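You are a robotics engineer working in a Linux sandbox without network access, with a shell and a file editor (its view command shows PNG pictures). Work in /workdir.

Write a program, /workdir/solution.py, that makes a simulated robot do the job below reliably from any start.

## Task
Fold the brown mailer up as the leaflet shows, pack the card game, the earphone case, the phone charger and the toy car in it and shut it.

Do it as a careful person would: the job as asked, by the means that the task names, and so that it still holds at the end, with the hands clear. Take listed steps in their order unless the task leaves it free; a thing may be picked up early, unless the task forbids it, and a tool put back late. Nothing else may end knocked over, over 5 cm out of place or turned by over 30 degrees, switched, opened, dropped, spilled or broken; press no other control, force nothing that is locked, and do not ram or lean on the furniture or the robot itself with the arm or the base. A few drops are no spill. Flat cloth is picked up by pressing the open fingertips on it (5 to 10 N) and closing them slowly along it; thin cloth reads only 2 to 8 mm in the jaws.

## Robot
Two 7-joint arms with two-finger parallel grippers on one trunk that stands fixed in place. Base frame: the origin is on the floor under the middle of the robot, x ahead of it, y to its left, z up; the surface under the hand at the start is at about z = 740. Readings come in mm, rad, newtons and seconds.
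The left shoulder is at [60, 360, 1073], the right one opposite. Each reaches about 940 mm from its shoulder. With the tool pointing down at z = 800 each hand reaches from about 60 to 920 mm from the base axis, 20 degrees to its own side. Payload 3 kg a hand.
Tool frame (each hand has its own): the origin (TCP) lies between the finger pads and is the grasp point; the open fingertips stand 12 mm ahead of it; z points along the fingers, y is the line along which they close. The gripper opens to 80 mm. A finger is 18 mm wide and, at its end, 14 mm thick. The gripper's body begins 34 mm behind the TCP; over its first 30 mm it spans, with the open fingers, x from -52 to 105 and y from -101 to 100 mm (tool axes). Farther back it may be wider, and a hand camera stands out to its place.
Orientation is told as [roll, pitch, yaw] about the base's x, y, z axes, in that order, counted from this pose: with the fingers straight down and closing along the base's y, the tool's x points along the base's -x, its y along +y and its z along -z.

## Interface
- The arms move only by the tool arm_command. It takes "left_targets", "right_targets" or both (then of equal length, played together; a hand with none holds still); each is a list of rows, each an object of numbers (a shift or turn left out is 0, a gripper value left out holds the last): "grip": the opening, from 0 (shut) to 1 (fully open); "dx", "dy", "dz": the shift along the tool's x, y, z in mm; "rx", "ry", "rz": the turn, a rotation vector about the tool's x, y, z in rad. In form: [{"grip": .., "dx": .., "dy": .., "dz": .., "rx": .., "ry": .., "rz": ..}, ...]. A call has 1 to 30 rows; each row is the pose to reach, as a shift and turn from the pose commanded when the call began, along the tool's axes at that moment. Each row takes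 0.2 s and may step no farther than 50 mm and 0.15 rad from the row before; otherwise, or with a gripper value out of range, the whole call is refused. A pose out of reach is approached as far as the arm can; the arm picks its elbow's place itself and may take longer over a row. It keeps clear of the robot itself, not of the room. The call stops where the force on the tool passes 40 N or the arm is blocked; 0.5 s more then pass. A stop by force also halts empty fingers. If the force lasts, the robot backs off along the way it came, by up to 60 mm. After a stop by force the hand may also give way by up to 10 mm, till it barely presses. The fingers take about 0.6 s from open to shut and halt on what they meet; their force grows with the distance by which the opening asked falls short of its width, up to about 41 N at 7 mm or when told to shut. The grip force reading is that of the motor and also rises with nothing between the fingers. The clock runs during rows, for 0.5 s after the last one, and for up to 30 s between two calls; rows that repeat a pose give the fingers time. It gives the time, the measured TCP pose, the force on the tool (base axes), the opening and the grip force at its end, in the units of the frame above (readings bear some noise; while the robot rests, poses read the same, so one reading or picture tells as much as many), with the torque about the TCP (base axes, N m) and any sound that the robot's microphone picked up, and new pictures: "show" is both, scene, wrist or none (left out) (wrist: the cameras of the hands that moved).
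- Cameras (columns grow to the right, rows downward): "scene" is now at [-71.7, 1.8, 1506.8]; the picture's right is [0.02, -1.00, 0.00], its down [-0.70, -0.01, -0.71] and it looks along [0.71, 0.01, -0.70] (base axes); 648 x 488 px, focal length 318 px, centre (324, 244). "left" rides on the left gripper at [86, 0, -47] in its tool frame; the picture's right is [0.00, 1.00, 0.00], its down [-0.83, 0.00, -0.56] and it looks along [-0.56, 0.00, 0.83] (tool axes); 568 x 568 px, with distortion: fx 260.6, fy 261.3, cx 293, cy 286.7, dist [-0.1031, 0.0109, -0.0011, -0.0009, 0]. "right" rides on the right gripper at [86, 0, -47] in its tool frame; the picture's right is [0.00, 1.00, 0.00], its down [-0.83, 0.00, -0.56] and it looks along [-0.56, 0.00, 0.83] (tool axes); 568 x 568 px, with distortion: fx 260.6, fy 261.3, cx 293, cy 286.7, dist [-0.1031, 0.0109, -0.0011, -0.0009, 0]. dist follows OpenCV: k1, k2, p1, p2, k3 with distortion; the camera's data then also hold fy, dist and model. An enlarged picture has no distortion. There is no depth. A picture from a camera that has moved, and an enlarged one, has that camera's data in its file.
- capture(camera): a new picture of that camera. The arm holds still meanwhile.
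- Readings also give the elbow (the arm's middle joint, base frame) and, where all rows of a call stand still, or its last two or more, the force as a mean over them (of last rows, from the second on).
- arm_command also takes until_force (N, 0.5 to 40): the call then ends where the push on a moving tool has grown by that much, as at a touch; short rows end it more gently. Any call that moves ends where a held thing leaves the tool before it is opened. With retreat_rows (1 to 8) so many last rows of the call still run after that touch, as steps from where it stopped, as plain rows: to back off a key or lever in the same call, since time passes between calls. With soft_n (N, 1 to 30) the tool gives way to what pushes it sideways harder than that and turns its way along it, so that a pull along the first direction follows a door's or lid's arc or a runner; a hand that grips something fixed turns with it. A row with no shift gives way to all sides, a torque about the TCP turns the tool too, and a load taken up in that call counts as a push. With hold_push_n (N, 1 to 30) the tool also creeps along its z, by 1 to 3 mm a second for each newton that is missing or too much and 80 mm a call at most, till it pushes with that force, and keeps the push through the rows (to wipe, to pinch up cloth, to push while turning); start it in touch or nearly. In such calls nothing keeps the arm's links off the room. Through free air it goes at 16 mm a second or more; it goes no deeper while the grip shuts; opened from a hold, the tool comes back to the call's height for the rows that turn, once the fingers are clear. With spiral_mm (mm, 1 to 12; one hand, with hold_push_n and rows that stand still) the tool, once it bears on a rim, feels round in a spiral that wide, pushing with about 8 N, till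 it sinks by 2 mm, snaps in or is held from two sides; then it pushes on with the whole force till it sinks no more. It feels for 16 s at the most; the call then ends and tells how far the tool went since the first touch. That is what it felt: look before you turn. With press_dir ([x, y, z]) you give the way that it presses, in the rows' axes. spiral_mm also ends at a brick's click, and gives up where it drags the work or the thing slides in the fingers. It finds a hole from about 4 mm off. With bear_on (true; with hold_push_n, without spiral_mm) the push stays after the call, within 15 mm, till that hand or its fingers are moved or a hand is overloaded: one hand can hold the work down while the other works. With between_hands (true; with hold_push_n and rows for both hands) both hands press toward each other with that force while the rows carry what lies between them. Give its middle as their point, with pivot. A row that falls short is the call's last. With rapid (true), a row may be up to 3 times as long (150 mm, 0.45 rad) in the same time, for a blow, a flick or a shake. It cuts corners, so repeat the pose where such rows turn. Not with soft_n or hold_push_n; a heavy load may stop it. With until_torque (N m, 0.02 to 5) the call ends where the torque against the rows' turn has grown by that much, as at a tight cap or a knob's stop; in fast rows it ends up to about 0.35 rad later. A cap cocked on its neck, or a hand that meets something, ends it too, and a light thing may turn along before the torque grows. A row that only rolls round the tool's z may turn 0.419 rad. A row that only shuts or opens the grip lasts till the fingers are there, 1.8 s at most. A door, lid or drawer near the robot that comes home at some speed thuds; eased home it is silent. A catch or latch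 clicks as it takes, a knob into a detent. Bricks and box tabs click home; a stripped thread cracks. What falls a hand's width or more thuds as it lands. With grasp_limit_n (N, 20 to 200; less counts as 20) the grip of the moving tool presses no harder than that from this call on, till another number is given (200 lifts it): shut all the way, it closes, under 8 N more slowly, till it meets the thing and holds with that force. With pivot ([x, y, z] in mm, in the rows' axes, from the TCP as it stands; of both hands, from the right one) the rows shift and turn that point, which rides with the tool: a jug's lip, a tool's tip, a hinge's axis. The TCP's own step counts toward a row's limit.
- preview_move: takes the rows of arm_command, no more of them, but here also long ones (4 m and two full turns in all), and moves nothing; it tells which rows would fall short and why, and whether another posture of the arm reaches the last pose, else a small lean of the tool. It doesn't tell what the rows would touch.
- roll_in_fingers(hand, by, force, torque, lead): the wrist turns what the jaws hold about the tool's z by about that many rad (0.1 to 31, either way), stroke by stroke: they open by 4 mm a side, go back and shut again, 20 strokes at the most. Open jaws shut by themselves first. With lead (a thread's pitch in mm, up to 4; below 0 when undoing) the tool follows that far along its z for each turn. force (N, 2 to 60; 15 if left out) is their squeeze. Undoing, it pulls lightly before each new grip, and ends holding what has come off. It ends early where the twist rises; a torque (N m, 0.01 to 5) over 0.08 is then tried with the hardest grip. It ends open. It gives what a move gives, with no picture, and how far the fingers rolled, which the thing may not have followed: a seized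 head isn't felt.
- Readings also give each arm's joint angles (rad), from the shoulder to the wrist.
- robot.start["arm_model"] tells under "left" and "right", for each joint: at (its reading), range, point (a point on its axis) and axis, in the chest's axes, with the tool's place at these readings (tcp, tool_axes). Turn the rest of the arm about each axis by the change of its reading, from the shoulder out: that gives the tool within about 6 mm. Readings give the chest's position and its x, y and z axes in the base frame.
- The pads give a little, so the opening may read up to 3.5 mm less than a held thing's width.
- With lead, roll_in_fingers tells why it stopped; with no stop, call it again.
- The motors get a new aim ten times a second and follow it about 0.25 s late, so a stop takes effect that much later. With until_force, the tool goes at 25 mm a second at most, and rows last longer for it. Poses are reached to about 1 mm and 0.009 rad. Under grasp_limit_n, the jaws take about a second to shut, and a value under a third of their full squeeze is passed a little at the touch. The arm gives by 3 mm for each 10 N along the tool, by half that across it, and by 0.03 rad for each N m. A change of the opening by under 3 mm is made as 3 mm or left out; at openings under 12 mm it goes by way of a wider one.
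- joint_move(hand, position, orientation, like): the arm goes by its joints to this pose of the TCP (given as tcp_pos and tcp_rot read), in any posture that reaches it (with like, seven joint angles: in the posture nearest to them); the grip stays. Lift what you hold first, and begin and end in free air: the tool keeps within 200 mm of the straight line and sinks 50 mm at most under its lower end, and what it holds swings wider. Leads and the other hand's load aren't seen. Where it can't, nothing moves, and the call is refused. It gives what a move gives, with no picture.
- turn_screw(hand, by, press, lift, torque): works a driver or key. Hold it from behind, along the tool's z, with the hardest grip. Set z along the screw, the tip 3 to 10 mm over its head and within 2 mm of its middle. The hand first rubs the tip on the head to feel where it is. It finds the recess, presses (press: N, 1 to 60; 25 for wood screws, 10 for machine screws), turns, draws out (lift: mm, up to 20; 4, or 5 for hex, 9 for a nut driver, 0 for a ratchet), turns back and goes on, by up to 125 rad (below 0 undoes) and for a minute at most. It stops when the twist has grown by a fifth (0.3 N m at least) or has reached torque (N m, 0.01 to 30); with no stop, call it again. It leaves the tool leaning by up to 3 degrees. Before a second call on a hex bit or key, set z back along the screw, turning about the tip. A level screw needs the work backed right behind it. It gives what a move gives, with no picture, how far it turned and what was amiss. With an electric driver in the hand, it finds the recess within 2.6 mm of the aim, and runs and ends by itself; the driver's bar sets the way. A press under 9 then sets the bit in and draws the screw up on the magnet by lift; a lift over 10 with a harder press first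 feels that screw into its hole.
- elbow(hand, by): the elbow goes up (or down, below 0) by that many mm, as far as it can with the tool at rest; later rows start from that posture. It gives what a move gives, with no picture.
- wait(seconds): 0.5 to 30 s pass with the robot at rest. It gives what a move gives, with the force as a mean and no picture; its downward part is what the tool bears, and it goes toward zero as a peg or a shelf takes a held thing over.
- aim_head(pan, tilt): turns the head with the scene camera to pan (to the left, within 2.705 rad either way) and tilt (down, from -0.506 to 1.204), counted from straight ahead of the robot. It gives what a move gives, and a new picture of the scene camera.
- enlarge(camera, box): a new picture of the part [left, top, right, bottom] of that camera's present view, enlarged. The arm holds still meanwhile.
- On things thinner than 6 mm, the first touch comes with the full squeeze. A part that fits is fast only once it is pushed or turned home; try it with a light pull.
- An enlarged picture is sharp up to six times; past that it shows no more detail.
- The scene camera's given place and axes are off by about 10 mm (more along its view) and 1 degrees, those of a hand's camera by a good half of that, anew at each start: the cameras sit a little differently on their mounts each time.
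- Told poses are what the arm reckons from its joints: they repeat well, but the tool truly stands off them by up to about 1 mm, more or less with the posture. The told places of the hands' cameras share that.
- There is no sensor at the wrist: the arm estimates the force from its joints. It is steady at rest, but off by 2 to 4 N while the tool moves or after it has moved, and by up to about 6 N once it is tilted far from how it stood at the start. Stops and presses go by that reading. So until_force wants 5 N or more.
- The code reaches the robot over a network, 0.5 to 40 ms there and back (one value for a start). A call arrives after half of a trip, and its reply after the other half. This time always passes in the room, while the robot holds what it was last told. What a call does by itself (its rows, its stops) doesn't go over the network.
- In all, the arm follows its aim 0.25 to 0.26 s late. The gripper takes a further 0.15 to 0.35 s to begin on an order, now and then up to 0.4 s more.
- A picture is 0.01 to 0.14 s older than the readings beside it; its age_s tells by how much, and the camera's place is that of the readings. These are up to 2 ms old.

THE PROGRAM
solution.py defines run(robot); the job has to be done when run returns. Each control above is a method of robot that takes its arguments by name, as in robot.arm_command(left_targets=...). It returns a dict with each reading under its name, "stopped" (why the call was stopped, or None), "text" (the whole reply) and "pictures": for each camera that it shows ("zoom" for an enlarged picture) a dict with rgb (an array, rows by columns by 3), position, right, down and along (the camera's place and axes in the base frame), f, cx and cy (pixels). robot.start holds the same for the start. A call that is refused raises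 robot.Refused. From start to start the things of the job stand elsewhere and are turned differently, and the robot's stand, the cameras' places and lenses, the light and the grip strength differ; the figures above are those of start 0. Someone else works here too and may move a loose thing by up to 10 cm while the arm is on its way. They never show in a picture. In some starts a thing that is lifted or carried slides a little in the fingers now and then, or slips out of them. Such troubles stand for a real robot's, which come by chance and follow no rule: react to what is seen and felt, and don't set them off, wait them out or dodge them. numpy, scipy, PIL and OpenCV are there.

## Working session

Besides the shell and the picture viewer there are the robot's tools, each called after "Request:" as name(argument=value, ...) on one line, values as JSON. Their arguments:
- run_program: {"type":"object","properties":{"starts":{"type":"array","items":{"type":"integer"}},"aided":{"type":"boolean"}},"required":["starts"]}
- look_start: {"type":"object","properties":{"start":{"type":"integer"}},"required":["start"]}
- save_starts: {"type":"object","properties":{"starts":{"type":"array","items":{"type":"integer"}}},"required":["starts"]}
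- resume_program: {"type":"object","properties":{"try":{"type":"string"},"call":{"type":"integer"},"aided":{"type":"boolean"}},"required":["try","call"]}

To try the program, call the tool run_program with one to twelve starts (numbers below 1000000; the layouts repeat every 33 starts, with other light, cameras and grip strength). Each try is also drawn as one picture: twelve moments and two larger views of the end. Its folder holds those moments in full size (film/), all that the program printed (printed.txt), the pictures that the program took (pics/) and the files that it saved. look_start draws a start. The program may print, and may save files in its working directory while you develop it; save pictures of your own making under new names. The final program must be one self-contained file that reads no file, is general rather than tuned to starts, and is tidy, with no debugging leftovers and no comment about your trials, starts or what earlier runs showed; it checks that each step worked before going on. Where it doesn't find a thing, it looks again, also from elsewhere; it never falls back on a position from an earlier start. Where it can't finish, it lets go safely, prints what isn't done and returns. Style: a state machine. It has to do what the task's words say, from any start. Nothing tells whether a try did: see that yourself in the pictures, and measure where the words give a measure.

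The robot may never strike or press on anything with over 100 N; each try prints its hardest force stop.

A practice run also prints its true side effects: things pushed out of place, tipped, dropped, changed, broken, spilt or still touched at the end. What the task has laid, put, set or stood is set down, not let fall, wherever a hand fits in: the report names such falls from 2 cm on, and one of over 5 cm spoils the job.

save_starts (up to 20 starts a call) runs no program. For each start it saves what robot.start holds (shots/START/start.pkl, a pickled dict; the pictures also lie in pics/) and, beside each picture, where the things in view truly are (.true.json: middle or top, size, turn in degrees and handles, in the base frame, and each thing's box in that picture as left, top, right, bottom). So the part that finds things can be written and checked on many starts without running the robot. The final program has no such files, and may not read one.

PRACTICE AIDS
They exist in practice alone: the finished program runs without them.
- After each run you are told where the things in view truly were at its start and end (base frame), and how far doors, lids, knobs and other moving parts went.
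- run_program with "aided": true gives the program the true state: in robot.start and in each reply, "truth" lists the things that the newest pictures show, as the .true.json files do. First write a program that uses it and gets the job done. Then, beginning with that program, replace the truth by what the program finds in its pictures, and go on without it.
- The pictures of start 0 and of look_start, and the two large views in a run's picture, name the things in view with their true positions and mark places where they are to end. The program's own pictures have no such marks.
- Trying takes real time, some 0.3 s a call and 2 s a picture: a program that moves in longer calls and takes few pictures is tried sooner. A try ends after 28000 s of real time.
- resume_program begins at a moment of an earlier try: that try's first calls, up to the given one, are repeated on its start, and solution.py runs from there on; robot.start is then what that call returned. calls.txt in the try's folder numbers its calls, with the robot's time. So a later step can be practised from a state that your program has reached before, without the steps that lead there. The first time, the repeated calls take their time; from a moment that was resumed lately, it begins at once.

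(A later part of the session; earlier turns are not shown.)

```bash
cd /workdir; ls; ls exp; cat mk.sh
```

```text
__pycache__
cho.py
cho_v1.py
exp
fithand.py
geo.py
lib.py
lib0.py
mk.sh
mont.py
pics
rect.py
runs
sb.py
shots
solution.py
st1.pkl
st2.pkl
st3.pkl
st4.pkl
start0
sur.py
t0.py
t1.py
t2.py
t3.py
t4.py
top.py
e1.py
e10.py
e11.py
e12.py
e13.py
e14.py
e15.py
e16.py
e17.py
e18.py
e19.py
e2.py
e20.py
e21.py
e3.py
e4.py
e5.py
e6.py
e7.py
e8.py
e9.py
#!/bin/sh
cd /workdir; cat lib.py cho.py exp/$1.py > solution.py; date
```

```bash
cd /workdir; cat sur.py; cat sb.py; cat t4.py
```

```text
"""Own MuJoCo stand-in: hinged blank + two compliant floating hands, same calls as the robot."""
import numpy as np, mujoco, cv2, pickle
from scipy.spatial.transform import Rotation as Rot
D=np.pi/180
R0=np.diag([-1.,1,-1])
def mir(P,sx=1,sy=1): return [(x*sx,y*sy) for x,y in P]
def box(x0,x1,y0,y1): return [(x0,y0),(x1,y0),(x1,y1),(x0,y1)]
EAR=[(90,61.5),(143,61.5),(143,97),(118,111),(90,113)]
WING=[(82,117),(96,121),(110,131),(122,146),(131,165),(131,201),(82,218)]
TUCK=[(-77,224.4),(77,224.4),(77,257),(71,271),(57,277),(-57,277),(-71,271),(-77,257)]
# name: parent, polygon, pivot, axis, hinge length
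PAN={'F':('base',box(-90,90,-114.5,-56.5),(0,-56.5),(-1,0),180),'B':('base',box(-90,90,56.5,114.4),(0,56.5),(1,0),180),
     'lid':('B',box(-82,82,114.4,224.4),(0,114.4),(1,0),164),'tuck':('lid',TUCK,(0,224.4),(1,0),154)}
for n,s in (('L',-1),('R',1)):
    PAN[n+'Fe']=('F',mir(EAR,s,-1),(90*s,-86),(0,-s),54); PAN[n+'Be']=('B',mir(EAR,s,1),(90*s,86),(0,-s),54)
    PAN[n+'o']=('base',mir(box(93.3,151.3,-57.5,57.5),s),(93.3*s,0),(0,-s),113)
    PAN[n+'t']=(n+'o',mir(box(151.3,158.3,-54.5,54.5),s),(151.3*s,0),(0,-s),110)
    PAN[n+'i']=(n+'t',mir([(158.3,-54.3),(214.2,-51),(214.2,51),(158.3,54.3)],s),(158.3*s,0),(0,-s),110)
    PAN[n+'w']=('lid',mir(WING,s),(82*s,167),(0,-s),101)
ITEMS={'card game':((45,68,17),.06,'.1 .6 .2'),'earphone case':((58,44,20),.05,'.15 .15 .15'),'phone charger':((64,36,20),.05,'.95 .95 .95'),'toy car':((70,30,19),.04,'.8 .1 .1')}
def f(a): return ' '.join('%.6g'%v for v in np.ravel(a))
def xml(P):
    A=[]; t=1.4
    def panel(n):
        poly=box(-93,93,-56.5,56.5) if n=='base' else PAN[n][1]
        A.append(f'<mesh name="{n}" vertex="{f([(x/1e3,y/1e3,z/1e3) for x,y in poly for z in (-t,t)])}"/>')
        pp=np.array(poly)/1e3; lo,hi=pp.min(0),pp.max(0)
        isbox=len(poly)==4 and n[1:]!='i'
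        g=f'type="box" pos="{f([*(lo+hi)/2,0])}" size="{f([*(hi-lo)/2,t/1e3])}"' if isbox else f'type="mesh" mesh="{n}"'
        s=f'<geom name="{n}" {g} density="{P["dens"]}" friction="{P["mu"]}" rgba=".8 .6 .35 1"/>'
        if n!='base':
            _,_,pv,ax,L=PAN[n]; k=P['k']*L/180
            s+=f'<joint name="{n}" pos="{f([pv[0]/1e3,pv[1]/1e3,0])}" axis="{f([*ax,0])}" stiffness="{k}" damping="{k*.03}" frictionloss="{k*P["band"]*D}" armature="2e-5" range="{P["neg"]} 179" solreffriction=".004 1" solimpfriction=".999 .9999 .001" solreflimit=".004 1"/>'
        return s+''.join(f'<body name="{c}">{panel(c)}</body>' for c in PAN if PAN[c][0]==n)
    x,y,w=P['pose']
    B=f'<body name="base" pos="{x/1e3} {y/1e3} .7415" euler="0 0 {w}"><freejoint/>{panel("base")}</body>'
    for sg,nm in ((1,'p'),(-1,'m')):
        A.append(f'<mesh name="fu{nm}" vertex="{f([(x*w_/1e3,sg*y/1e3,z/1e3) for x in (-1,1) for y,z,w_ in ((2,-6,9),(14,-6,9),(26,-26,10.5),(26,-34,10.5),(11,-34,10.5),(11,-26,10.5))])}"/>')
    A.append(f'<mesh name="palm" vertex="{f([(x*a/1e3,y*b/1e3,z/1e3) for x in (-1,1) for y in (-1,1) for a,b,z in ((13,94,-34),(20,101,-45),(22,100,-90),(20,90,-110))])}"/>')
    E=''; ACT=''
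    for h in ('left','right'):
        fing=''
        for sg,nm in ((1,'p'),(-1,'m')):
            fing+=f'''<body name="{h}{nm}" gravcomp="1"><joint name="{h}{nm}" type="slide" axis="0 {sg} 0" range="0 .04" damping="60" armature=".5"/>
            <geom name="{h}.pad{nm}" type="box" pos="0 {sg*.004} .003" size=".0092 .004 .0092" mass=".01" friction="{P['mup']}" rgba=".15 .15 .15 1"/>
            <geom name="{h}.tip{nm}" type="box" pos="0 {sg*.011} .003" size=".009 .003 .009" mass=".01" friction="{P['muf']}"/>
            <geom name="{h}.fing{nm}" type="mesh" mesh="fu{nm}" mass=".01" friction="{P['muf']}"/></body>'''
        B+=f'''<body name="{h}T" mocap="true"/><body name="{h}" gravcomp="1"><freejoint name="{h}"/><inertial pos="0 0 0" mass="2" diaginertia=".022 .022 .022"/>
        <geom name="{h}.palm" type="mesh" mesh="palm" friction="{P['muf']}"/><geom name="{h}.flange" type="cylinder" pos="0 0 -.1" size=".032 .012"/>
        <geom name="{h}.wrist" type="cylinder" pos="0 0 -.19" size=".046 .078"/><geom name="{h}.box" type="box" pos="-.042 0 -.065" size=".011 .016 .02" rgba=".2 .2 .2 1"/>
        <geom name="{h}.cam" type="box" pos=".095 0 -.065" euler="0 -34 0" size=".013 .021 .013" rgba=".2 .2 .2 1"/><geom name="{h}.stalk" type="capsule" fromto=".03 0 -.095 .085 0 -.072" size=".005" rgba=".2 .2 .2 1"/>
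        <geom name="{h}.pilot" type="capsule" fromto="-.03 -.03 -.135 -.065 -.065 -.128" size=".018"/>{fing}</body>'''
        E+=f'<weld body1="{h}T" body2="{h}" solref="-700 -60" solimp=".5 .5 .001"/><joint joint1="{h}p" joint2="{h}m" solref=".004 1" solimp=".99 .99 .001"/>'
        ACT+=f'<position name="{h}" joint="{h}p" kp="40000" forcerange="-{2*P["grip"]} {2*P["grip"]}"/>'
    for n in 'LR':
        for j in 'oti': E+=f'<joint name="{n}{j}" joint1="{n}{j}" polycoef="1.5708 0 0 0 0" active="false" solref=".004 1" solimp=".99 .99 .001"/>'
    for n,(sz,m,c) in ITEMS.items():
        if n in P['items']:
            x,y,z,w=P['items'][n]
            B+=f'<body name="{n}" pos="{x/1e3} {y/1e3} {z/1e3}" euler="0 0 {w}"><freejoint/><geom name="{n}" type="box" size="{f(np.array(sz)/2e3)}" mass="{m}" friction=".6" rgba="{c} 1"/></body>'
    e=P['edge']/1e3
    return f'''<mujoco><option timestep=".001" integrator="implicitfast" cone="elliptic" impratio="10" noslip_iterations="{P['noslip']}"/>
    <default><geom solref=".004 1" solimp=".98 .999 .0005" rgba=".9 .9 .9 1" friction=".5"/></default><asset>{''.join(A)}</asset>
    <worldbody><geom name="table" type="box" pos="{e+.4} .3 .725" size=".4 .8 .015" friction="{P['mu']}" rgba=".5 .56 .56 1"/>{B}</worldbody><equality>{E}</equality><actuator>{ACT}</actuator></mujoco>'''
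DEF=dict(pose=(600,150,0),edge=420,k=.18,band=8,keep=.556,mu=.55,muf=1.1,mup=.6,dens=180,neg=-179,grip=41,items={},noslip=2,creep=12)
class Sim:
    class Refused(Exception): pass
    def __init__(s,**kw):
        s.P=dict(DEF,**kw); s.m=m=mujoco.MjModel.from_xml_string(xml(s.P)); s.d=d=mujoco.MjData(m)
        s.adr=np.array([m.joint(n).qposadr[0] for n in PAN]); s.cmd={}; s.aim={}; s.g={}
        for h,y in (('left',300),('right',-250)):
            s.cmd[h]=(np.array([560.,y,1050]),R0.copy()); s.aim[h]=[s.cmd[h][0].copy(),Rot.from_matrix(R0)]; s.g[h]=80
            a=m.joint(h).qposadr[0]; d.qpos[a:a+3]=s.cmd[h][0]/1e3; d.qpos[a+3:a+7]=np.roll(s.aim[h][1].as_quat(),1)
            for k in 'pm': d.qpos[m.joint(h+k).qposadr[0]]=.04
        s.frames=[]; s.every=0; s.view=dict(az=-60,el=25,dist=520); s.touch={}; s.peak={h:0 for h in s.cmd}; s.latched=set(); s.track=[]
        s.tick(s.cmd,10); s.start=s.read(None)
    def place(s,h,p,R):
        s.cmd[h]=(p.copy(),R.copy()); s.aim[h]=[p.copy(),Rot.from_matrix(R)]; a=s.m.joint(h).qposadr[0]
        s.d.qpos[a:a+3]=p/1e3; s.d.qpos[a+3:a+7]=np.roll(s.aim[h][1].as_quat(),1); s.tick(s.cmd,1)
    def setang(s,**a):
        for n,v in a.items():
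            j=s.m.joint(n).qposadr[0]; s.d.qpos[j]=v*D; s.m.qpos_spring[j]=v*D
    def ang(s): return {n:s.d.qpos[a]/D for n,a in zip(PAN,s.adr)}
    def pose(s,n='base'):
        b=s.d.body(n); R=b.xmat.reshape(3,3); return b.xpos*1e3,R
    def force(s,h):
        F=np.zeros(3); c6=np.zeros(6); m,d=s.m,s.d; root=m.body(h).id
        for i in range(d.ncon):
            c=d.contact[i]; r1,r2=m.body_rootid[m.geom_bodyid[c.geom1]],m.body_rootid[m.geom_bodyid[c.geom2]]
            if (r1==root)==(r2==root): continue
            mujoco.mj_contactForce(m,d,i,c6); v=c.frame.reshape(3,3).T@c6[:3]; F+=v if r2==root else -v
            a,b=m.geom(c.geom1).name,m.geom(c.geom2).name
            if r2==root: a,b=b,a
            if a.split('.')[1][:3] not in ('pad','tip','fin') or '.' in b or b=='table' or getattr(s,'all',0): s.touch[a+'>'+b]=max(s.touch.get(a+'>'+b,0),c6[0])
        return F
    def tick(s,goal,n=1,sense=False):
        m,d=s.m,s.d
        for _ in range(n):
            for i,h in enumerate(('left','right')):
                a=s.aim[h]; a[0]+=(goal[h][0]-a[0])*.1
                if _==0 or True: a[1]=a[1]*Rot.from_rotvec((a[1].inv()*Rot.from_matrix(goal[h][1])).as_rotvec()*.1)
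                d.mocap_pos[i]=a[0]/1e3; d.mocap_quat[i]=np.roll(a[1].as_quat(),1)
                d.ctrl[i]+=np.clip((s.g[h]-(7 if s.g[h]==0 else 0))/2e3-d.ctrl[i],-.0007,.0007) if d.time>0 else .04
            mujoco.mj_step(m,d,10)
            th=d.qpos[s.adr]/D; c=m.qpos_spring[s.adr]/D; kp=s.P['keep']
            up=np.minimum(th-33,np.maximum((th-27)*kp,0)); dn=np.maximum(th+33,np.minimum((th+27)*kp,0))
            m.qpos_spring[s.adr]=np.minimum(np.maximum(c,np.minimum(np.maximum(up,np.where(c>=0,(th-27)*kp,-1e9)),th-27)),np.maximum(np.minimum(dn,np.where(c<=0,(th+27)*kp,1e9)),th+27))*D
            A=dict(zip(PAN,th))
            m.qpos_spring[s.adr]+=np.where(th>120,np.maximum(0,(th-27)*kp+s.P['creep']-c),0)*D*.01/4
            for k in 'LR':
                if k not in s.latched and A[k+'o']>84 and A[k+'o']+A[k+'t']+A[k+'i']>265:
                    s.latched.add(k)
                    for j in 'oti': d.eq_active[m.equality(k+j).id]=1
            if s.every and round(d.time*100)%round(s.every*100)==0: s.snap('%.1f'%d.time)
    def read(s,stopped):
        r={'stopped':stopped,'text':'','time':s.d.time,'pictures':{}}
        for h in s.cmd:
            p,R=s.pose(h); r[h+'_tcp_pos']=p.round(1); r[h+'_tcp_rot']=Rot.from_matrix(R@R0).as_euler('xyz').round(3)
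            r[h+'_wrist_force']=s.force(h).round(1); r[h+'_finger_gap']=round(2e3*s.d.qpos[s.m.joint(h+'p').qposadr[0]],1)
        return r
    def arm_command(s,left_targets=None,right_targets=None,until_force=None,show=None,grasp_limit_n=None,**kw):
        rows={h:t for h,t in (('left',left_targets),('right',right_targets)) if t}; n=len(next(iter(rows.values())))
        assert n<=30; base=dict(s.cmd); stopped=None; F0={h:s.force(h) for h in rows}
        if grasp_limit_n:
            for h in rows: s.m.actuator_forcerange[s.m.actuator(h).id]=np.array([-2,2])*min(grasp_limit_n,s.P['grip'])
        for k in range(n):
            prev=dict(s.cmd); new=dict(s.cmd); sub=4
            for h in rows:
                w=rows[h][k]; p,R=base[h]
                new[h]=(p+R@[w.get(a,0) for a in ('dx','dy','dz')],R@Rot.from_rotvec([w.get(a,0) for a in ('rx','ry','rz')]).as_matrix())
                dist=np.linalg.norm(new[h][0]-prev[h][0])
                assert dist<=50.01 and Rot.from_matrix(prev[h][1].T@new[h][1]).magnitude()<=.1501,(h,k)
                if 'grip' in w:
                    if dist<.01: sub=max(sub,int(abs(w['grip']*80-s.g[h])/7)+2)
                    s.g[h]=w['grip']*80
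                if until_force: sub=max(sub,int(dist/25/.05))
            s.track.append((s.d.time,new))
            for j in range(1,sub+1):
                for u in range(5):
                    fr=(j-1+(u+1)/5)/sub
                    if u in (0,2): s.cmd={h:(prev[h][0]+(new[h][0]-prev[h][0])*fr,prev[h][1]@Rot.from_rotvec(Rot.from_matrix(prev[h][1].T@new[h][1]).as_rotvec()*fr).as_matrix()) for h in new}
                    s.tick(s.cmd)
                for h in s.cmd:
                    F=s.force(h); s.peak[h]=max(s.peak[h],np.linalg.norm(F))
                    if np.linalg.norm(F)>40: stopped='force'
                    if until_force and h in rows and (F0[h]-F)@(new[h][0]-prev[h][0])>until_force*max(1e-6,np.linalg.norm(new[h][0]-prev[h][0])): stopped='touch'
                if stopped: break
            if stopped:
                s.cmd={h:(s.pose(h)[0].copy(),s.pose(h)[1].copy()) if h in rows else s.cmd[h] for h in s.cmd}; break
            s.cmd=new
        s.tick(s.cmd,50); return s.read(stopped)
    def wait(s,seconds): s.tick(s.cmd,int(seconds*100)); return s.read(None)
    def image(s,az,el,dist,at=(0,30,50),size=(400,300),fov=.42):
        p,R=s.pose(); w=np.arctan2(R[1,0],R[0,0]); M=Rot.from_euler('z',w).as_matrix()
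        c=(np.array([p[0],p[1],740])+M@np.array(at,float))/1e3; u=M@[np.cos(el*D)*np.cos(az*D),np.cos(el*D)*np.sin(az*D),np.sin(el*D)]
        o=c+u*dist*3/1e3; rt=np.cross([0,0,1],u); rt/=np.linalg.norm(rt); up=np.cross(u,rt); W,H=size
        X,Y=np.meshgrid(np.linspace(-1,1,W)*fov/3,np.linspace(1,-1,H)*fov/3*H/W)
        v=X[...,None]*rt+Y[...,None]*up-u; gid=np.full((H,W),-1); ds=np.full((H,W),1e9); nm=np.zeros((H,W,3))
        for g,(pts,eq) in enumerate(s.hulls()):
            Rg=s.d.geom_xmat[g].reshape(3,3); q=pts@Rg.T+s.d.geom_xpos[g]-o; z=-q@u
            cx=(q@rt/z/(fov/3)+1)/2*W; cy=H/2-q@up/z/(fov/3)*W/2
            sl=(slice(max(0,int(cy.min())-1),max(0,int(cy.max())+2)),slice(max(0,int(cx.min())-1),max(0,int(cx.max())+2))) if g else (slice(None),slice(None))
            vv=v[sl]
            if not vv.size: continue
            N=eq[:,:3]@Rg.T; den=vv@N.T; t=-(N@(o-s.d.geom_xpos[g])+eq[:,3])/np.where(abs(den)<1e-12,1e-12,den)
            tin=np.where(den<0,t,-1e9); k=tin.argmax(-1); tin=tin.max(-1); ok=(tin<np.where(den>0,t,1e9).min(-1))&(tin<ds[sl])
            ds[sl][ok]=tin[ok]; gid[sl][ok]=g; nm[sl][ok]=N[k[ok]]
        gid=gid.ravel()
        L=u*.6+up*.7+rt*.3; sh=.45+.55*np.abs(nm.reshape(-1,3)@(L/np.linalg.norm(L)))
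        im=np.where(gid[:,None]>=0,s.m.geom_rgba[gid][:,:3]*sh[:,None],.25).reshape(H,W,3); g=gid.reshape(H,W)
        im[:-1,:-1][(g[:-1,:-1]!=g[1:,:-1])|(g[:-1,:-1]!=g[:-1,1:])]*=.45
        return np.ascontiguousarray((im[...,::-1]*255).astype(np.uint8))
    def hulls(s):
        if not hasattr(s,'H'):
            from scipy.spatial import ConvexHull
            s.H=[]; m=s.m; A=np.linspace(0,2*np.pi,12,endpoint=False)
                z=m.geom_size[g]; t=m.geom_type[g]
                if t==7: i=m.geom_dataid[g]; P=m.mesh_vert[m.mesh_vertadr[i]:m.mesh_vertadr[i]+m.mesh_vertnum[i]].astype(float)
                elif t==6: P=np.array([[a,b,c] for a in (-1,1) for b in (-1,1) for c in (-1,1)])*z
                else: P=np.array([[z[0]*np.cos(a),z[0]*np.sin(a),c*(z[1]+(z[0]*.7 if t==3 else 0))] for a in A for c in (-1,1)])
                s.H.append((P,np.unique(ConvexHull(P).equations.round(6),axis=0)))
        return s.H
    def snap(s,tag='',**kw):
        im=s.image(**dict(s.view,**kw)); cv2.putText(im,str(tag),(3,14),0,.45,(0,255,255)); s.frames.append(im)
    def film(s,cols=4,out='/workdir/pics/m.png'):
        fr=s.frames+[s.frames[0]*0]*(-len(s.frames)%cols)
        cv2.imwrite(out,np.vstack([np.hstack(fr[i:i+cols]) for i in range(0,len(fr),cols)]))
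    def state(s): return pickle.dumps((s.d.qpos.copy(),s.d.qvel.copy(),s.d.ctrl.copy(),s.d.time,s.m.qpos_spring.copy(),s.d.eq_active.copy(),s.cmd,s.aim,s.g,s.latched))
    def restore(s,b):
        s.d.qpos[:],s.d.qvel[:],s.d.ctrl[:],s.d.time,s.m.qpos_spring[:],s.d.eq_active[:],s.cmd,s.aim,s.g,s.latched=pickle.loads(b)
        s.tick(s.cmd,1); s.start=s.read(None)
    def truth(s):
        p,R=s.pose(); a=s.ang()
        return dict(x=p[0],y=p[1],z=p[2],yaw=np.arctan2(R[1,0],R[0,0])/D,tilt=np.arccos(min(1,R[2,2]))/D,ang=a)
"""Bot for the stand-in"""
import time,sys; from sur import *; from lib import Bot,rpy2R,logR
import numpy as np
class SB(Bot):
    quiet=False; err=np.zeros(3)
    def move(s,step=40,turn=.13,**kw):
        ways={h:[(s.o+s.M@w[0],s.M@w[1],w[2]) for w in kw.pop(h)] for h in ('left','right') if h in kw}
        n=max(map(len,ways.values()))
        ways={h:w+[w[-1]]*(n-len(w)) for h,w in ways.items()}
        r=s.run(ways,step=step,turn=turn,say=False,**kw)
        if r['stopped']=='force': s.stops+=1; s.quiet or print('   STOP')
        return r
    def dense(s,h,way,step,turn):
        st=np.resize(step,len(way)) if np.ndim(step) else [step]*len(way); p,R=s.p[h],s.R[h]; cnt=[]
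        for w,t in zip(way,st):
            cnt.append(int(max(np.ceil(np.linalg.norm(w[0]-p)/t-1e-6),np.ceil(np.linalg.norm(logR(R.T@w[1]))/turn-1e-6),1))); p,R=w[0],w[1]
        return cnt
    stops=0
    def locate(s):
        q=s.r.truth(); s.frame(q['x']+s.err[0],q['y']+s.err[1],q['yaw']+s.err[2]); s.ang=q['ang']
    def see(s,tag,**kw):
        q=s.r.truth(); r=s.r; s.ang=q['ang']; s.log=getattr(s,'log',{}); s.log[tag]=q
        if s.quiet: return
        d=s.M.T@(np.array([q['x'],q['y'],q['z']])-s.o)
        print('%-8s t%.0f d(%.0f %.0f %.0f) yaw%.0f tilt%.0f'%(tag,r.d.time,*d,q['yaw'],q['tilt']),' '.join('%s=%.0f'%kv for kv in q['ang'].items() if abs(kv[1])>2.5),'| pk %.0f %.0f'%tuple(r.peak.values()),*['%s:%.0f'%(k.replace('left','L').replace('right','R'),v) for k,v in r.touch.items()],*r.latched)
        r.touch={}; r.peak={h:0 for h in r.peak}; r.snap(tag,**kw)
from sb import *; from cho import *
s=Sim(pose=(455,150,0)); b=SB(s); b.locate(); s.view=dict(az=195,el=15,dist=520,at=(0,60,70))
fold_front(b); b.locate(); fold_back(b); b.locate()
s.view=dict(az=-125,el=25,dist=520,at=(-40,0,70))
b.move(left=[P((-100,260,120),T(300,0,20))],right=[P((60,-120,110),T(150,10,0),36)])
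g=take(b,-1,68); b.see('take'); carry(b,'right',g,560,120,-90); b.see('carry')
b.move(left=[M(-1,(260,60,130),150,20,0,0)])
fold_ears(b,-1); fold_side(b,-1,g); open('st3.pkl','wb').write(s.state())
b.move(left=[M(-1,(130,-50,120),40,20,0,36)]); leave(b,-1,68); b.move(right=[M(1,(170,-70,120),170,22,0,0)]); b.locate()
s.view=dict(az=-55,el=25,dist=520,at=(40,0,70))
g=take(b,1,58); b.see('take'); fold_ears(b,1); fold_side(b,1,g); leave(b,1,58); b.see('end'); open('st4.pkl','wb').write(s.state())
s.film(5)
```

```bash
cd /workdir; ls runs; cat runs/032*/printed.txt; cat runs/030*/printed.txt | cut -c1-260; cat shots/3/pics/000_scene.true.json | head -c 6000
```

```text
002_start0
003_start0
004_start1
005_start1
006_start1
007_start1
008_start1
009_start1
010_start1
011_start1
012_start1
013_start3
014_start3
015_start3
016_start3
017_start3
018_start3
019_start3
020_start3
021_start3
022_start3
023_start3
024_start3
025_start3
026_start3
027_start3
028_start3
029_start3
030_start3
031_start3
032_start3
clamp t=114 l[-89.  -6.  31.] F[-0. -1. 12.] g10 r[ 68. -56.  40.] F[ 1. -1. -1.] g3
  TRUTH  ([561.0, 119.0, 741.0], -91.0, 0) Lo=90 Lt=69 Li=108 Ro=1 Rt=1 F=90 LFe=90 RFe=-1 LBe=90 Lw=4
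push t=118 l[-104.  -28.   28.] F[11. -2.  1.] g32 r[ 64. -57.  40.] F[-12.  -0.  -1.] g3
  TRUTH  ([560.0, 124.0, 742.0], -90.0, 0) Lo=90 Lt=71 Li=104 Ro=1 Rt=1 F=90 LFe=90 RFe=-1 LBe=90 Lw=4
down t=119 l[-103.  -27.   25.] F[10. -2. 10.] g32 r[ 65. -57.  40.] F[-12.  -0.  -0.] g3
  TRUTH  ([560.0, 124.0, 741.0], -90.0, 0) Lo=90 Lt=70 Li=104 Ro=1 Rt=1 F=90 LFe=90 RFe=-1 LBe=90 Lw=4
palm t=121 l[-102.  -26.   17.] F[11. -0. 12.] g31 r[ 65. -57.  40.] F[-13.  -1.   1.] g3
  TRUTH  ([560.0, 124.0, 742.0], -90.0, 0) Lo=90 Lt=70 Li=105 Ro=1 Rt=1 F=90 B=88 LFe=90 RFe=-1 LBe=90
free t=123 l[-89. -27.  28.] F[1. 1. 1.] g30 r[ 68. -56.  40.] F[-2. -0. -0.] g3
  TRUTH  ([561.0, 120.0, 742.0], -90.0, 0) Lo=88 Lt=68 Li=91 Ro=1 Rt=1 F=90 B=88 LFe=89 RFe=-1 LBe=89
push t=125 l[-107.  -28.   28.] F[15. -2.  1.] g32 r[ 63. -57.  40.] F[-15.   2.   1.] g3
  TRUTH  ([560.0, 126.0, 742.0], -90.0, 0) Lo=90 Lt=69 Li=110 Ro=1 Rt=1 F=90 LFe=90 RFe=-1 LBe=90 Lw=4
down t=126 l[-107.  -27.   25.] F[13. -2.  9.] g32 r[ 63. -57.  40.] F[-14.   1.   2.] g3
  TRUTH  ([560.0, 125.0, 742.0], -90.0, 0) Lo=90 Lt=80 Li=100 Ro=1 Rt=1 F=89 LFe=90 RFe=-1 LBe=90 Lw=4
   TXT ['heard: click, click']
palm t=127 l[-107.  -26.   16.] F[14.  1. 10.] g32 r[ 63. -57.  40.] F[-14.   2.   1.] g3
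  TRUTH  ([560.0, 125.0, 742.0], -90.0, 0) Lo=90 Lt=80 Li=100 Ro=1 Rt=1 F=89 B=87 LFe=90 RFe=-1 LBe=90
free t=129 l[-90. -27.  28.] F[-0.  1.  1.] g30 r[ 68. -56.  40.] F[-1. -1.  0.] g3
  TRUTH  ([561.0, 120.0, 742.0], -90.0, 0) Lo=90 Lt=81 Li=98 Ro=1 Rt=1 F=90 B=88 LFe=90 RFe=-1 LBe=90
done t=130 l[-90. -20. 100.] F[-1.  0.  1.] g30 r[ 68. -56.  40.] F[-1. -0. -1.] g3
  TRUTH  ([561.0, 120.0, 742.0], -90.0, 0) Lo=90 Lt=81 Li=98 Ro=1 Rt=1 F=90 LFe=90 RFe=-1 LBe=90 Lw=4
  TRUTH  ([561.0, 120.0, 742.0], -90.0, 0) Lo=90 Lt=81 Li=98 Ro=1 Rt=1 F=90 LFe=90 RFe=-1 LBe=90 Lw=4
B in t=42 l[-61. 121. -11.] F[-1.  2.  1.] g0 r[ 47. -10.   7.] F[-3. -4. 17.] g50
     l q[-1.3  1.   1.   2.7  0.9  0.1 -2.9] el[ 206.  615. 1215.] r q[ 0.3  0.9  0.5  1.9 -0.3  0.2 -0.7] el[ 330. -242. 1214.]
  TRUTH  ([455.0, 151.0, 741.0], 0.0, 0) Ro=0 Rt=-0 Ri=0 F=82 B=28 lid=33 RFe=-1 LBe=0 RBe=0 Lw=0
B135 t=46 l[-8. 33. 33.] F[-5.  9.  7.] g0 r[ 50. -12.   7.] F[ 4. -6. 17.] g50
     l q[-0.7  0.6  1.   2.6  1.   0.2 -2.5] el[ 266.  453. 1308.] r q[ 0.2  0.9  0.6  1.9 -0.3  0.1 -0.8] el[ 343. -262. 1203.]
  TRUTH  ([458.0, 149.0, 741.0], 0.0, 0) Ro=0 Rt=-0 F=82 B=129 lid=-23 RFe=-1 LBe=0 RBe=0 Lw=1 Rw=0
B145 t=49 l[-6. 27. 30.] F[ 1.  5. 14.] g0 r[46.  5. 94.] F[-1. -2.  1.] g50
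     l q[-0.7  0.6  1.   2.6  1.   0.1 -2.5] el[ 273.  452. 1303.] r q[ 0.   0.9  0.8  2.  -0.3  0.1 -0.8] el[ 335. -296. 1237.]
  TRUTH  ([462.0, 146.0, 741.0], 3.0, 0) Lo=-0 F=82 B=135 lid=-48 tuck=-0 RFe=-1 LBe=-1 RBe=-1 Lw=1 Rw=0
B152 t=64 l[-5. 18. 18.] F[ 2. -1. 11.] g0 r[  44. -193.   84.] F[-1.  1.  0.] g50
     l q[-0.   0.4  0.5  2.6  0.8  0.1 -1.9] el[ 257.  329. 1332.] r q[-0.4  0.6  0.9  2.4 -0.3  0.2 -0.9] el[ 293. -399. 1298.]
  TRUTH  ([462.0, 144.0, 741.0], 2.0, 0) Lo=-0 F=82 B=156 lid=-19 tuck=-0 LFe=-1 LBe=-59 RBe=-59 Lw=1 Rw=0
B rel t=67 l[ -8. 206.  45.] F[ 0. -0.  2.] g0 r[  44. -193.   84.] F[-2. -1. -1.] g50
     l q[-1.   0.4  0.7  2.6  0.8  0.6 -2.5] el[ 205.  474. 1343.] r q[-0.4  0.6  0.9  2.4 -0.3  0.2 -0.9] el[ 293. -399. 1298.]
  TRUTH  ([460.0, 141.0, 742.0], 2.0, 0) F=82 B=91 lid=-18 tuck=-0 LFe=-1 RFe=-1 LBe=-31 RBe=-31 Lw=1 Rw=0
  TRUTH locate ([460.0, 141.0, 742.0], 2.0, 0) F=82 B=91 lid=-18 tuck=-0 LFe=-1 RFe=-1 LBe=-31 RBe=-31 Lw=1 Rw=0
take t=74 l[-100.  259.  110.] F[1. 1. 1.] g0 r[ 69. -57.  40.] F[-1. -1.  2.] g3
     l q[-0.9 -0.3  0.8  2.9  0.9  0.7 -2. ] el[  86.  296. 1392.] r q[ 0.   1.2  0.9  1.4 -0.6  1.3 -2.2] el[ 368. -282. 1147.]
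  TRUTH  ([461.0, 141.0, 742.0], 2.0, 0) Ro=0 Rt=-0 Ri=0 F=90 B=89 lid=-18 RFe=-1 RBe=-30 Lw=1 Rw=0
carry t=77 l[-277. -209.  110.] F[0. 1. 1.] g0 r[ 69. -56.  40.] F[ 1. -1.  2.] g3
     l q[-0.9 -0.3  0.8  2.9  0.9  0.7 -2. ] el[  86.  296. 1392.] r q[-0.   0.8  0.7  2.2 -0.3  0.1 -0.8] el[ 326. -317. 1257.]
  TRUTH  ([560.0, 120.0, 742.0], -90.0, 0) Ro=0 Rt=-0 Ri=0 F=90 B=87 lid=-18 LFe=-1 RFe=-1 RBe=-30 Rw=0
  TRUTH locate ([560.0, 120.0, 742.0], -90.0, 0) Li=-0 Ro=0 Rt=-0 Ri=0 F=90 B=86 RFe=-1 RBe=-30 Lw=1 Rw=0
front ear t=86 l[-56. -35.  34.] F[-1.  3. -0.] g0 r[ 69. -57.  40.] F[-0. -2.  3.] g3
     l q[ 0.1  0.4  0.3  2.4  0.1  0.3 -0.6] el[ 264.  324. 1325.] r q[-0.   0.8  0.7  2.2 -0.3  0.1 -0.8] el[ 327. -319. 1257.]
  TRUTH  ([559.0, 120.0, 742.0], -90.0, 0) Lo=0 Lt=-0 Ro=0 Rt=-0 F=90 B=86 LFe=172 RFe=-1 LBe=-31 RBe=-30
back ear t=93 l[-52.  51.  35.] F[-2. -0.  1.] g0 r[ 69. -56.  40.] F[ 1.  1. -0.] g3
     l q[ 0.5  0.6 -0.1  2.2  0.6  0.1 -0.5] el[ 271.  250. 1297.] r q[-0.   0.8  0.7  2.2 -0.3  0.1 -0.8] el[ 325. -315. 1258.]
  TRUTH  ([563.0, 119.0, 743.0], -91.0, 1) Lo=-2 Ro=1 Rt=0 F=90 B=75 lid=-18 LFe=88 RFe=-1 LBe=172 Lw=4
pinch t=98 l[-91.  37.  41.] F[0. 0. 0.] g3 r[ 68. -57.  40.] F[-2.  1. -0.] g3
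     l q[ 0.8  0.6 -0.4  2.2  0.5  0.4 -0.1] el[ 251.  227. 1302.] r q[-0.   0.8  0.7  2.2 -0.3  0.1 -0.8] el[ 326. -317. 1257.]
  TRUTH  ([560.0, 121.0, 743.0], -90.0, 1) Lo=-2 Lt=1 Ro=1 Rt=0 F=90 B=78 LFe=88 RFe=-1 LBe=90 Lw=4
pull t=99 l[-91.  26.  36.] F[1. 1. 8.] g3 r[ 68. -57.  40.] F[-1. -0. -0.] g3
     l q[ 0.5  0.6 -0.1  2.4  0.7 -0.2 -0.2] el[ 268.  246. 1298.] r q[-0.   0.8  0.7  2.2 -0.3  0.1 -0.8] el[ 326. -317. 1257.]
  TRUTH  ([559.0, 121.0, 744.0], -90.0, 2) Lo=1 Lt=1 Li=1 Ro=1 F=92 B=92 LFe=88 RFe=-1 LBe=90 Lw=4
ears t=102 l[-91.  24. 102.] F[-0. -1.  0.] g30 r[ 69. -57.  40.] F[ 1. -0.  1.] g3
     l q[ 0.9  0.4 -0.4  2.4  0.7 -0.1 -0.2] el[ 210.  238. 1336.] r q[-0.   0.8  0.7  2.2 -0.3  0.1 -0.8] el[ 326. -317. 1257.]
  TRUTH  ([560.0, 120.0, 742.0], -90.0, 0) Lo=0 Ro=1 Rt=0 F=90 B=89 lid=-18 LFe=88 RFe=-1 LBe=88 Lw=4
under t=105 l[-221.   -7.   11.] F[-5.  1.  2.] g0 r[ 74. -56.  44.] F[ 1. -2.  5.] g3
     l q[ 0.   0.5  0.   2.3  1.2  0.4 -1.1] el[ 281.  358. 1314.] r q[-0.2  0.8  0.8  2.2 -0.4  0.1 -0.9] el[ 338. -347. 1244.]
  TRUTH  ([561.0, 117.0, 751.0], -90.0, 5) Lo=2 Lt=1 Li=1 Ro=3 Rt=2 Ri=0 F=90 B=89 RFe=-1 RBe=-27
up t=109 l[-120.   -6.   84.] F[-2.  1.  2.] g55 r[ 69. -56.  40.] F[ 0. -2.  1.] g3
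     l q[ 0.1  0.3  0.1  2.4  1.1  0.4 -0.8] el[ 230.  331. 1350.] r q[-0.   0.8  0.7  2.2 -0.3  0.1 -0.8] el[ 328. -319. 1256.]
  TRUTH  ([561.0, 119.0, 742.0], -90.0, 0) Lo=90 Lt=10 Li=8 Ro=1 Rt=1 F=90 LFe=90 RFe=-1 LBe=90 Lw=4
over t=111 l[-72.  -6.  49.] F[-3. -0.  3.] g62 r[ 68. -56.  40.] F[ 0. -1.  0.] g3
     l q[ 0.2  0.4  0.1  2.3  1.1  0.3 -0.8] el[ 257.  306. 1328.] r q[-0.   0.8  0.7  2.2 -0.3  0.1 -0.8] el[ 327. -318. 1256.]
  TRUTH  ([561.0, 120.0, 742.0], -90.0, 0) Lo=90 Lt=83 Li=11 Ro=1 F=90 B=88 LFe=90 RFe=-1 LBe=90 Lw=4
160 t=112 l[-83.  -7.  23.] F[-1. -0.  5.] g24 r[ 69. -56.  40.] F[ 1. -1. -0.] g3
     l q[ 0.6  0.5 -0.2  2.4  0.7  0.2 -0.2] el[ 250.  243. 1311.] r q[-0.   0.8  0.7  2.2 -0.3  0.1 -0.8] el[ 327. -318. 1257.]
  TRUTH  ([561.0, 119.0, 742.0], -90.0, 0) Lo=90 Lt=99 Li=59 Ro=1 Rt=1 F=90 B=88 LFe=90 RFe=-1 LBe=90
click t=114 l[-86.  -6.  24.] F[ 3. -2.  4.] g21 r[ 67. -56.  40.] F[-4.  0. -1.] g3
     l q[ 0.7  0.5 -0.3  2.4  0.6  0.2 -0.2] el[ 246.  234. 1310.] r q[-0.   0.8  0.7  2.2 -0.3  0.1 -0.8] el[ 327. -316. 1256.]
  TRUTH  ([561.0, 121.0, 742.0], -91.0, 0) Lo=89 Lt=96 Li=64 Ro=1 Rt=1 F=90 B=88 LFe=89 RFe=-1 LBe=89
free t=116 l[-90.  -3.  69.] F[-0. -0.  0.] g0 r[ 69. -56.  40.] F[-0. -0.  0.] g3
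     l q[ 0.9  0.4 -0.5  2.4  0.5  0.3 -0. ] el[ 215.  240. 1334.] r q[-0.   0.8  0.7  2.2 -0.3  0.1 -0.8] el[ 326. -316. 1257.]
  TRUTH  ([561.0, 119.0, 742.0], -90.0, 0) Lo=51 Lt=72 Li=42 Ro=1 Rt=1 F=90 LFe=88 RFe=-1 LBe=88 Lw=4
press t=118 l[-89.  -3.  62.] F[-0. -7. 22.] g0 r[ 68. -56.  40.] F[ 0. -0.  0.] g3
     l q[ 0.8  0.4 -0.4  2.4  0.5  0.3 -0.1] el[ 221.  239. 1330.] r q[-0.   0.8  0.7  2.2 -0.3  0.1 -0.8] el[ 326. -316. 1257.]
  TRUTH  ([561.0, 120.0, 741.0], -90.0, 0) Lo=51 Lt=67 Li=52 Ro=1 Rt=1 F=90 LFe=88 RFe=-1 LBe=91 Lw=4
done t=119 l[-90.  -3. 102.] F[-2.  0. -1.] g0 r[ 68. -56.  40.] F[ 0. -0. -0.] g3
     l q[ 1.   0.3 -0.6  2.4  0.4  0.3  0. ] el[ 193.  250. 1350.] r q[-0.   0.8  0.7  2.2 -0.3  0.1 -0.8] el[ 326. -317. 1257.]
  TRUTH  ([561.0, 120.0, 742.0], -90.0, 0) Lo=50 Lt=53 Li=32 Ro=1 Rt=1 F=90 LFe=88 RFe=-1 LBe=88 Lw=4
swap t=124 l[-129.  -49.  121.] F[0. 2. 1.] g36 r[171. -70. 120.] F[-0. -1.  2.] g0
     l q[ 0.8  0.2 -0.6  2.5  0.8  0.6  0.4] el[ 174.  310. 1375.] r q[-0.5  0.5  1.   2.4 -0.2  0.3 -0.8] el[ 255. -390. 1333.]
  TRUTH  ([561.0, 120.0, 741.0], -90.0, 0) Lo=50 Lt=53 Li=32 Ro=1 Rt=1 Ri=0 LFe=88 RFe=-1 LBe=88 Lw=4
  TRUTH locate ([561.0, 120.0, 741.0], -90.0, 0) Lo=50 Lt=53 Li=32 Ro=1 Rt=1 Ri=0 LFe=88 RFe=-1 LBe=88 Lw=4
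   TXT ['stops so far: 1, the hardest at 50 N', 'stopped in row 24 (left hand): the force on the tool passed its limit at 50 N (the readings are from after the stop); the commanded pose is now the measured one']
STOP t=130 l[-60. -56.  63.] F[-1.  2.  7.] g0 r[172. -71. 120.] F[ 1.  0. -1.] g0
     l q[ 0.6  0.3 -0.3  2.4  1.3  0.5 -2.4] el[ 213.  272. 1348.] r q[-0.5  0.5  1.   2.4 -0.2  0.3 -0.8] el[ 255. -390. 1333.]
  TRUTH  ([561.0, 124.0, 742.0], -90.0, 0) Lo=62 Lt=64 Li=52 Ri=-0 F=87 B=87 LFe=100 RFe=-1 LBe=90 Lw=4
halted
{"time_s": 0.0, "things": [{"name": "brown mailer", "centre": [608.0, 56.0, 741.0], "size": [186.0, 113.0, 3.0], "yaw": 3.0, "tilt": 0, "foot_top_z": [740.0, 743.0], "box": [261, 223, 301, 271]}, {"name": "card game", "centre": [704.0, -373.0, 753.0], "size": [45.0, 68.0, 17.0], "yaw": -151.0, "tilt": 0, "foot_top_z": [745.0, 762.0], "box": [394, 206, 418, 224]}, {"name": "brown mailer inside", "top": [608.0, 60.0, 743.0], "size": [142.0, 86.0], "yaw": 3.0}, {"name": "earphone case", "centre": [769.0, -326.0, 755.0], "size": [58.0, 44.0, 20.0], "yaw": -60.0, "tilt": 0, "foot_top_z": [745.0, 765.0], "box": [379, 195, 398, 209]}, {"name": "phone charger", "centre": [717.0, -245.0, 755.0], "size": [64.0, 36.0, 20.0], "yaw": -66.0, "tilt": 0, "foot_top_z": [745.0, 765.0], "box": [358, 208, 378, 221]}, {"name": "toy car", "centre": [646.0, -288.0, 754.0], "size": [70.0, 30.0, 19.0], "yaw": -50.0, "tilt": 0, "foot_top_z": [745.0, 764.0], "box": [376, 220, 395, 236]}, {"name": "brown mailer back wall", "centre": [603.0, 142.0, 741.0], "moves": "turns", "axis": [1.0, 0.06, 0.0], "pivot": [605.0, 113.0, 741.0], "now": -0.0, "shut_open": [90.0, 0.0], "box": [243, 227, 263, 273]}, {"name": "brown mailer lid", "centre": [598.0, 225.0, 741.0], "moves": "turns",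 "axis": [1.0, 0.06, 0.0], "pivot": [601.0, 171.0, 741.0], "now": -0.0, "shut_open": [90.0, 0.0], "box": [205, 230, 244, 275]}, {"name": "brown mailer left back ear", "centre": [488.0, 133.0, 741.0], "handles": [[469.0, 128.0, 741.0]], "moves": "turns", "axis": [-0.06, 1.0, 0.0], "pivot": [513.0, 137.0, 741.0], "now": 0.0, "shut_open": [90.0, 0.0], "box": [244, 270, 262, 287]}, {"name": "brown mailer right back ear", "centre": [718.0, 147.0, 741.0], "handles": [[737.0, 144.0, 741.0]], "moves": "turns", "axis": [0.06, -1.0, 0.0], "pivot": [693.0, 148.0, 741.0], "now": 0.0, "shut_open": [90.0, 0.0], "box": [244, 216, 261, 228]}, {"name": "brown mailer left outer wall", "centre": [486.0, 49.0, 741.0], "moves": "turns", "axis": [-0.06, 1.0, 0.0], "pivot": [515.0, 51.0, 741.0], "now": -0.0, "shut_open": [90.0, 0.0], "box": [262, 267, 303, 288]}, {"name": "brown mailer right outer wall", "centre": [730.0, 64.0, 741.0], "moves": "turns", "axis": [0.06, -1.0, 0.0], "pivot": [701.0, 62.0, 741.0], "now": -0.0, "shut_open": [90.0, 0.0], "box": [261, 211, 296, 226]}, {"name": "brown mailer front wall", "centre": [613.0, -29.0, 741.0], "moves": "turns", "axis": [-1.0, -0.06, 0.0], "pivot": [611.0, 0.0, 741.0], "now": 0.0, "shut_open": [90.0, 0.0], "box": [295, 222, 320, 266]}, {"name": "brown mailer left lid wing", "centre": [495.0, 220.0, 741.0], "handles": [[474.0, 231.0, 741.0]], "moves": "turns", "axis": [-0.06, 1.0, 0.0], "pivot": [516.0, 219.0, 741.0], "now": 0.0, "shut_open": [90.0, 0.0], "box": [207, 270, 242, 288]}, {"name": "brown mailer right lid wing", "centre": [701.0, 233.0, 741.0], "handles": [[720.0, 245.0, 741.0]], "moves": "turns", "axis": [0.06, -1.0, 0.0], "pivot": [680.0, 229.0, 741.0], "now": 0.0, "shut_open": [90.0, 0.0], "box": [212, 221, 243, 233]}, {"name":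 "brown mailer left wall top", "centre": [453.0, 47.0, 741.0], "moves": "turns", "axis": [-0.06, 1.0, 0.0], "pivot": [457.0, 47.0, 741.0], "now": -0.0, "shut_open": [90.0, 0.0], "box": [264, 283, 302, 289]}]}
```

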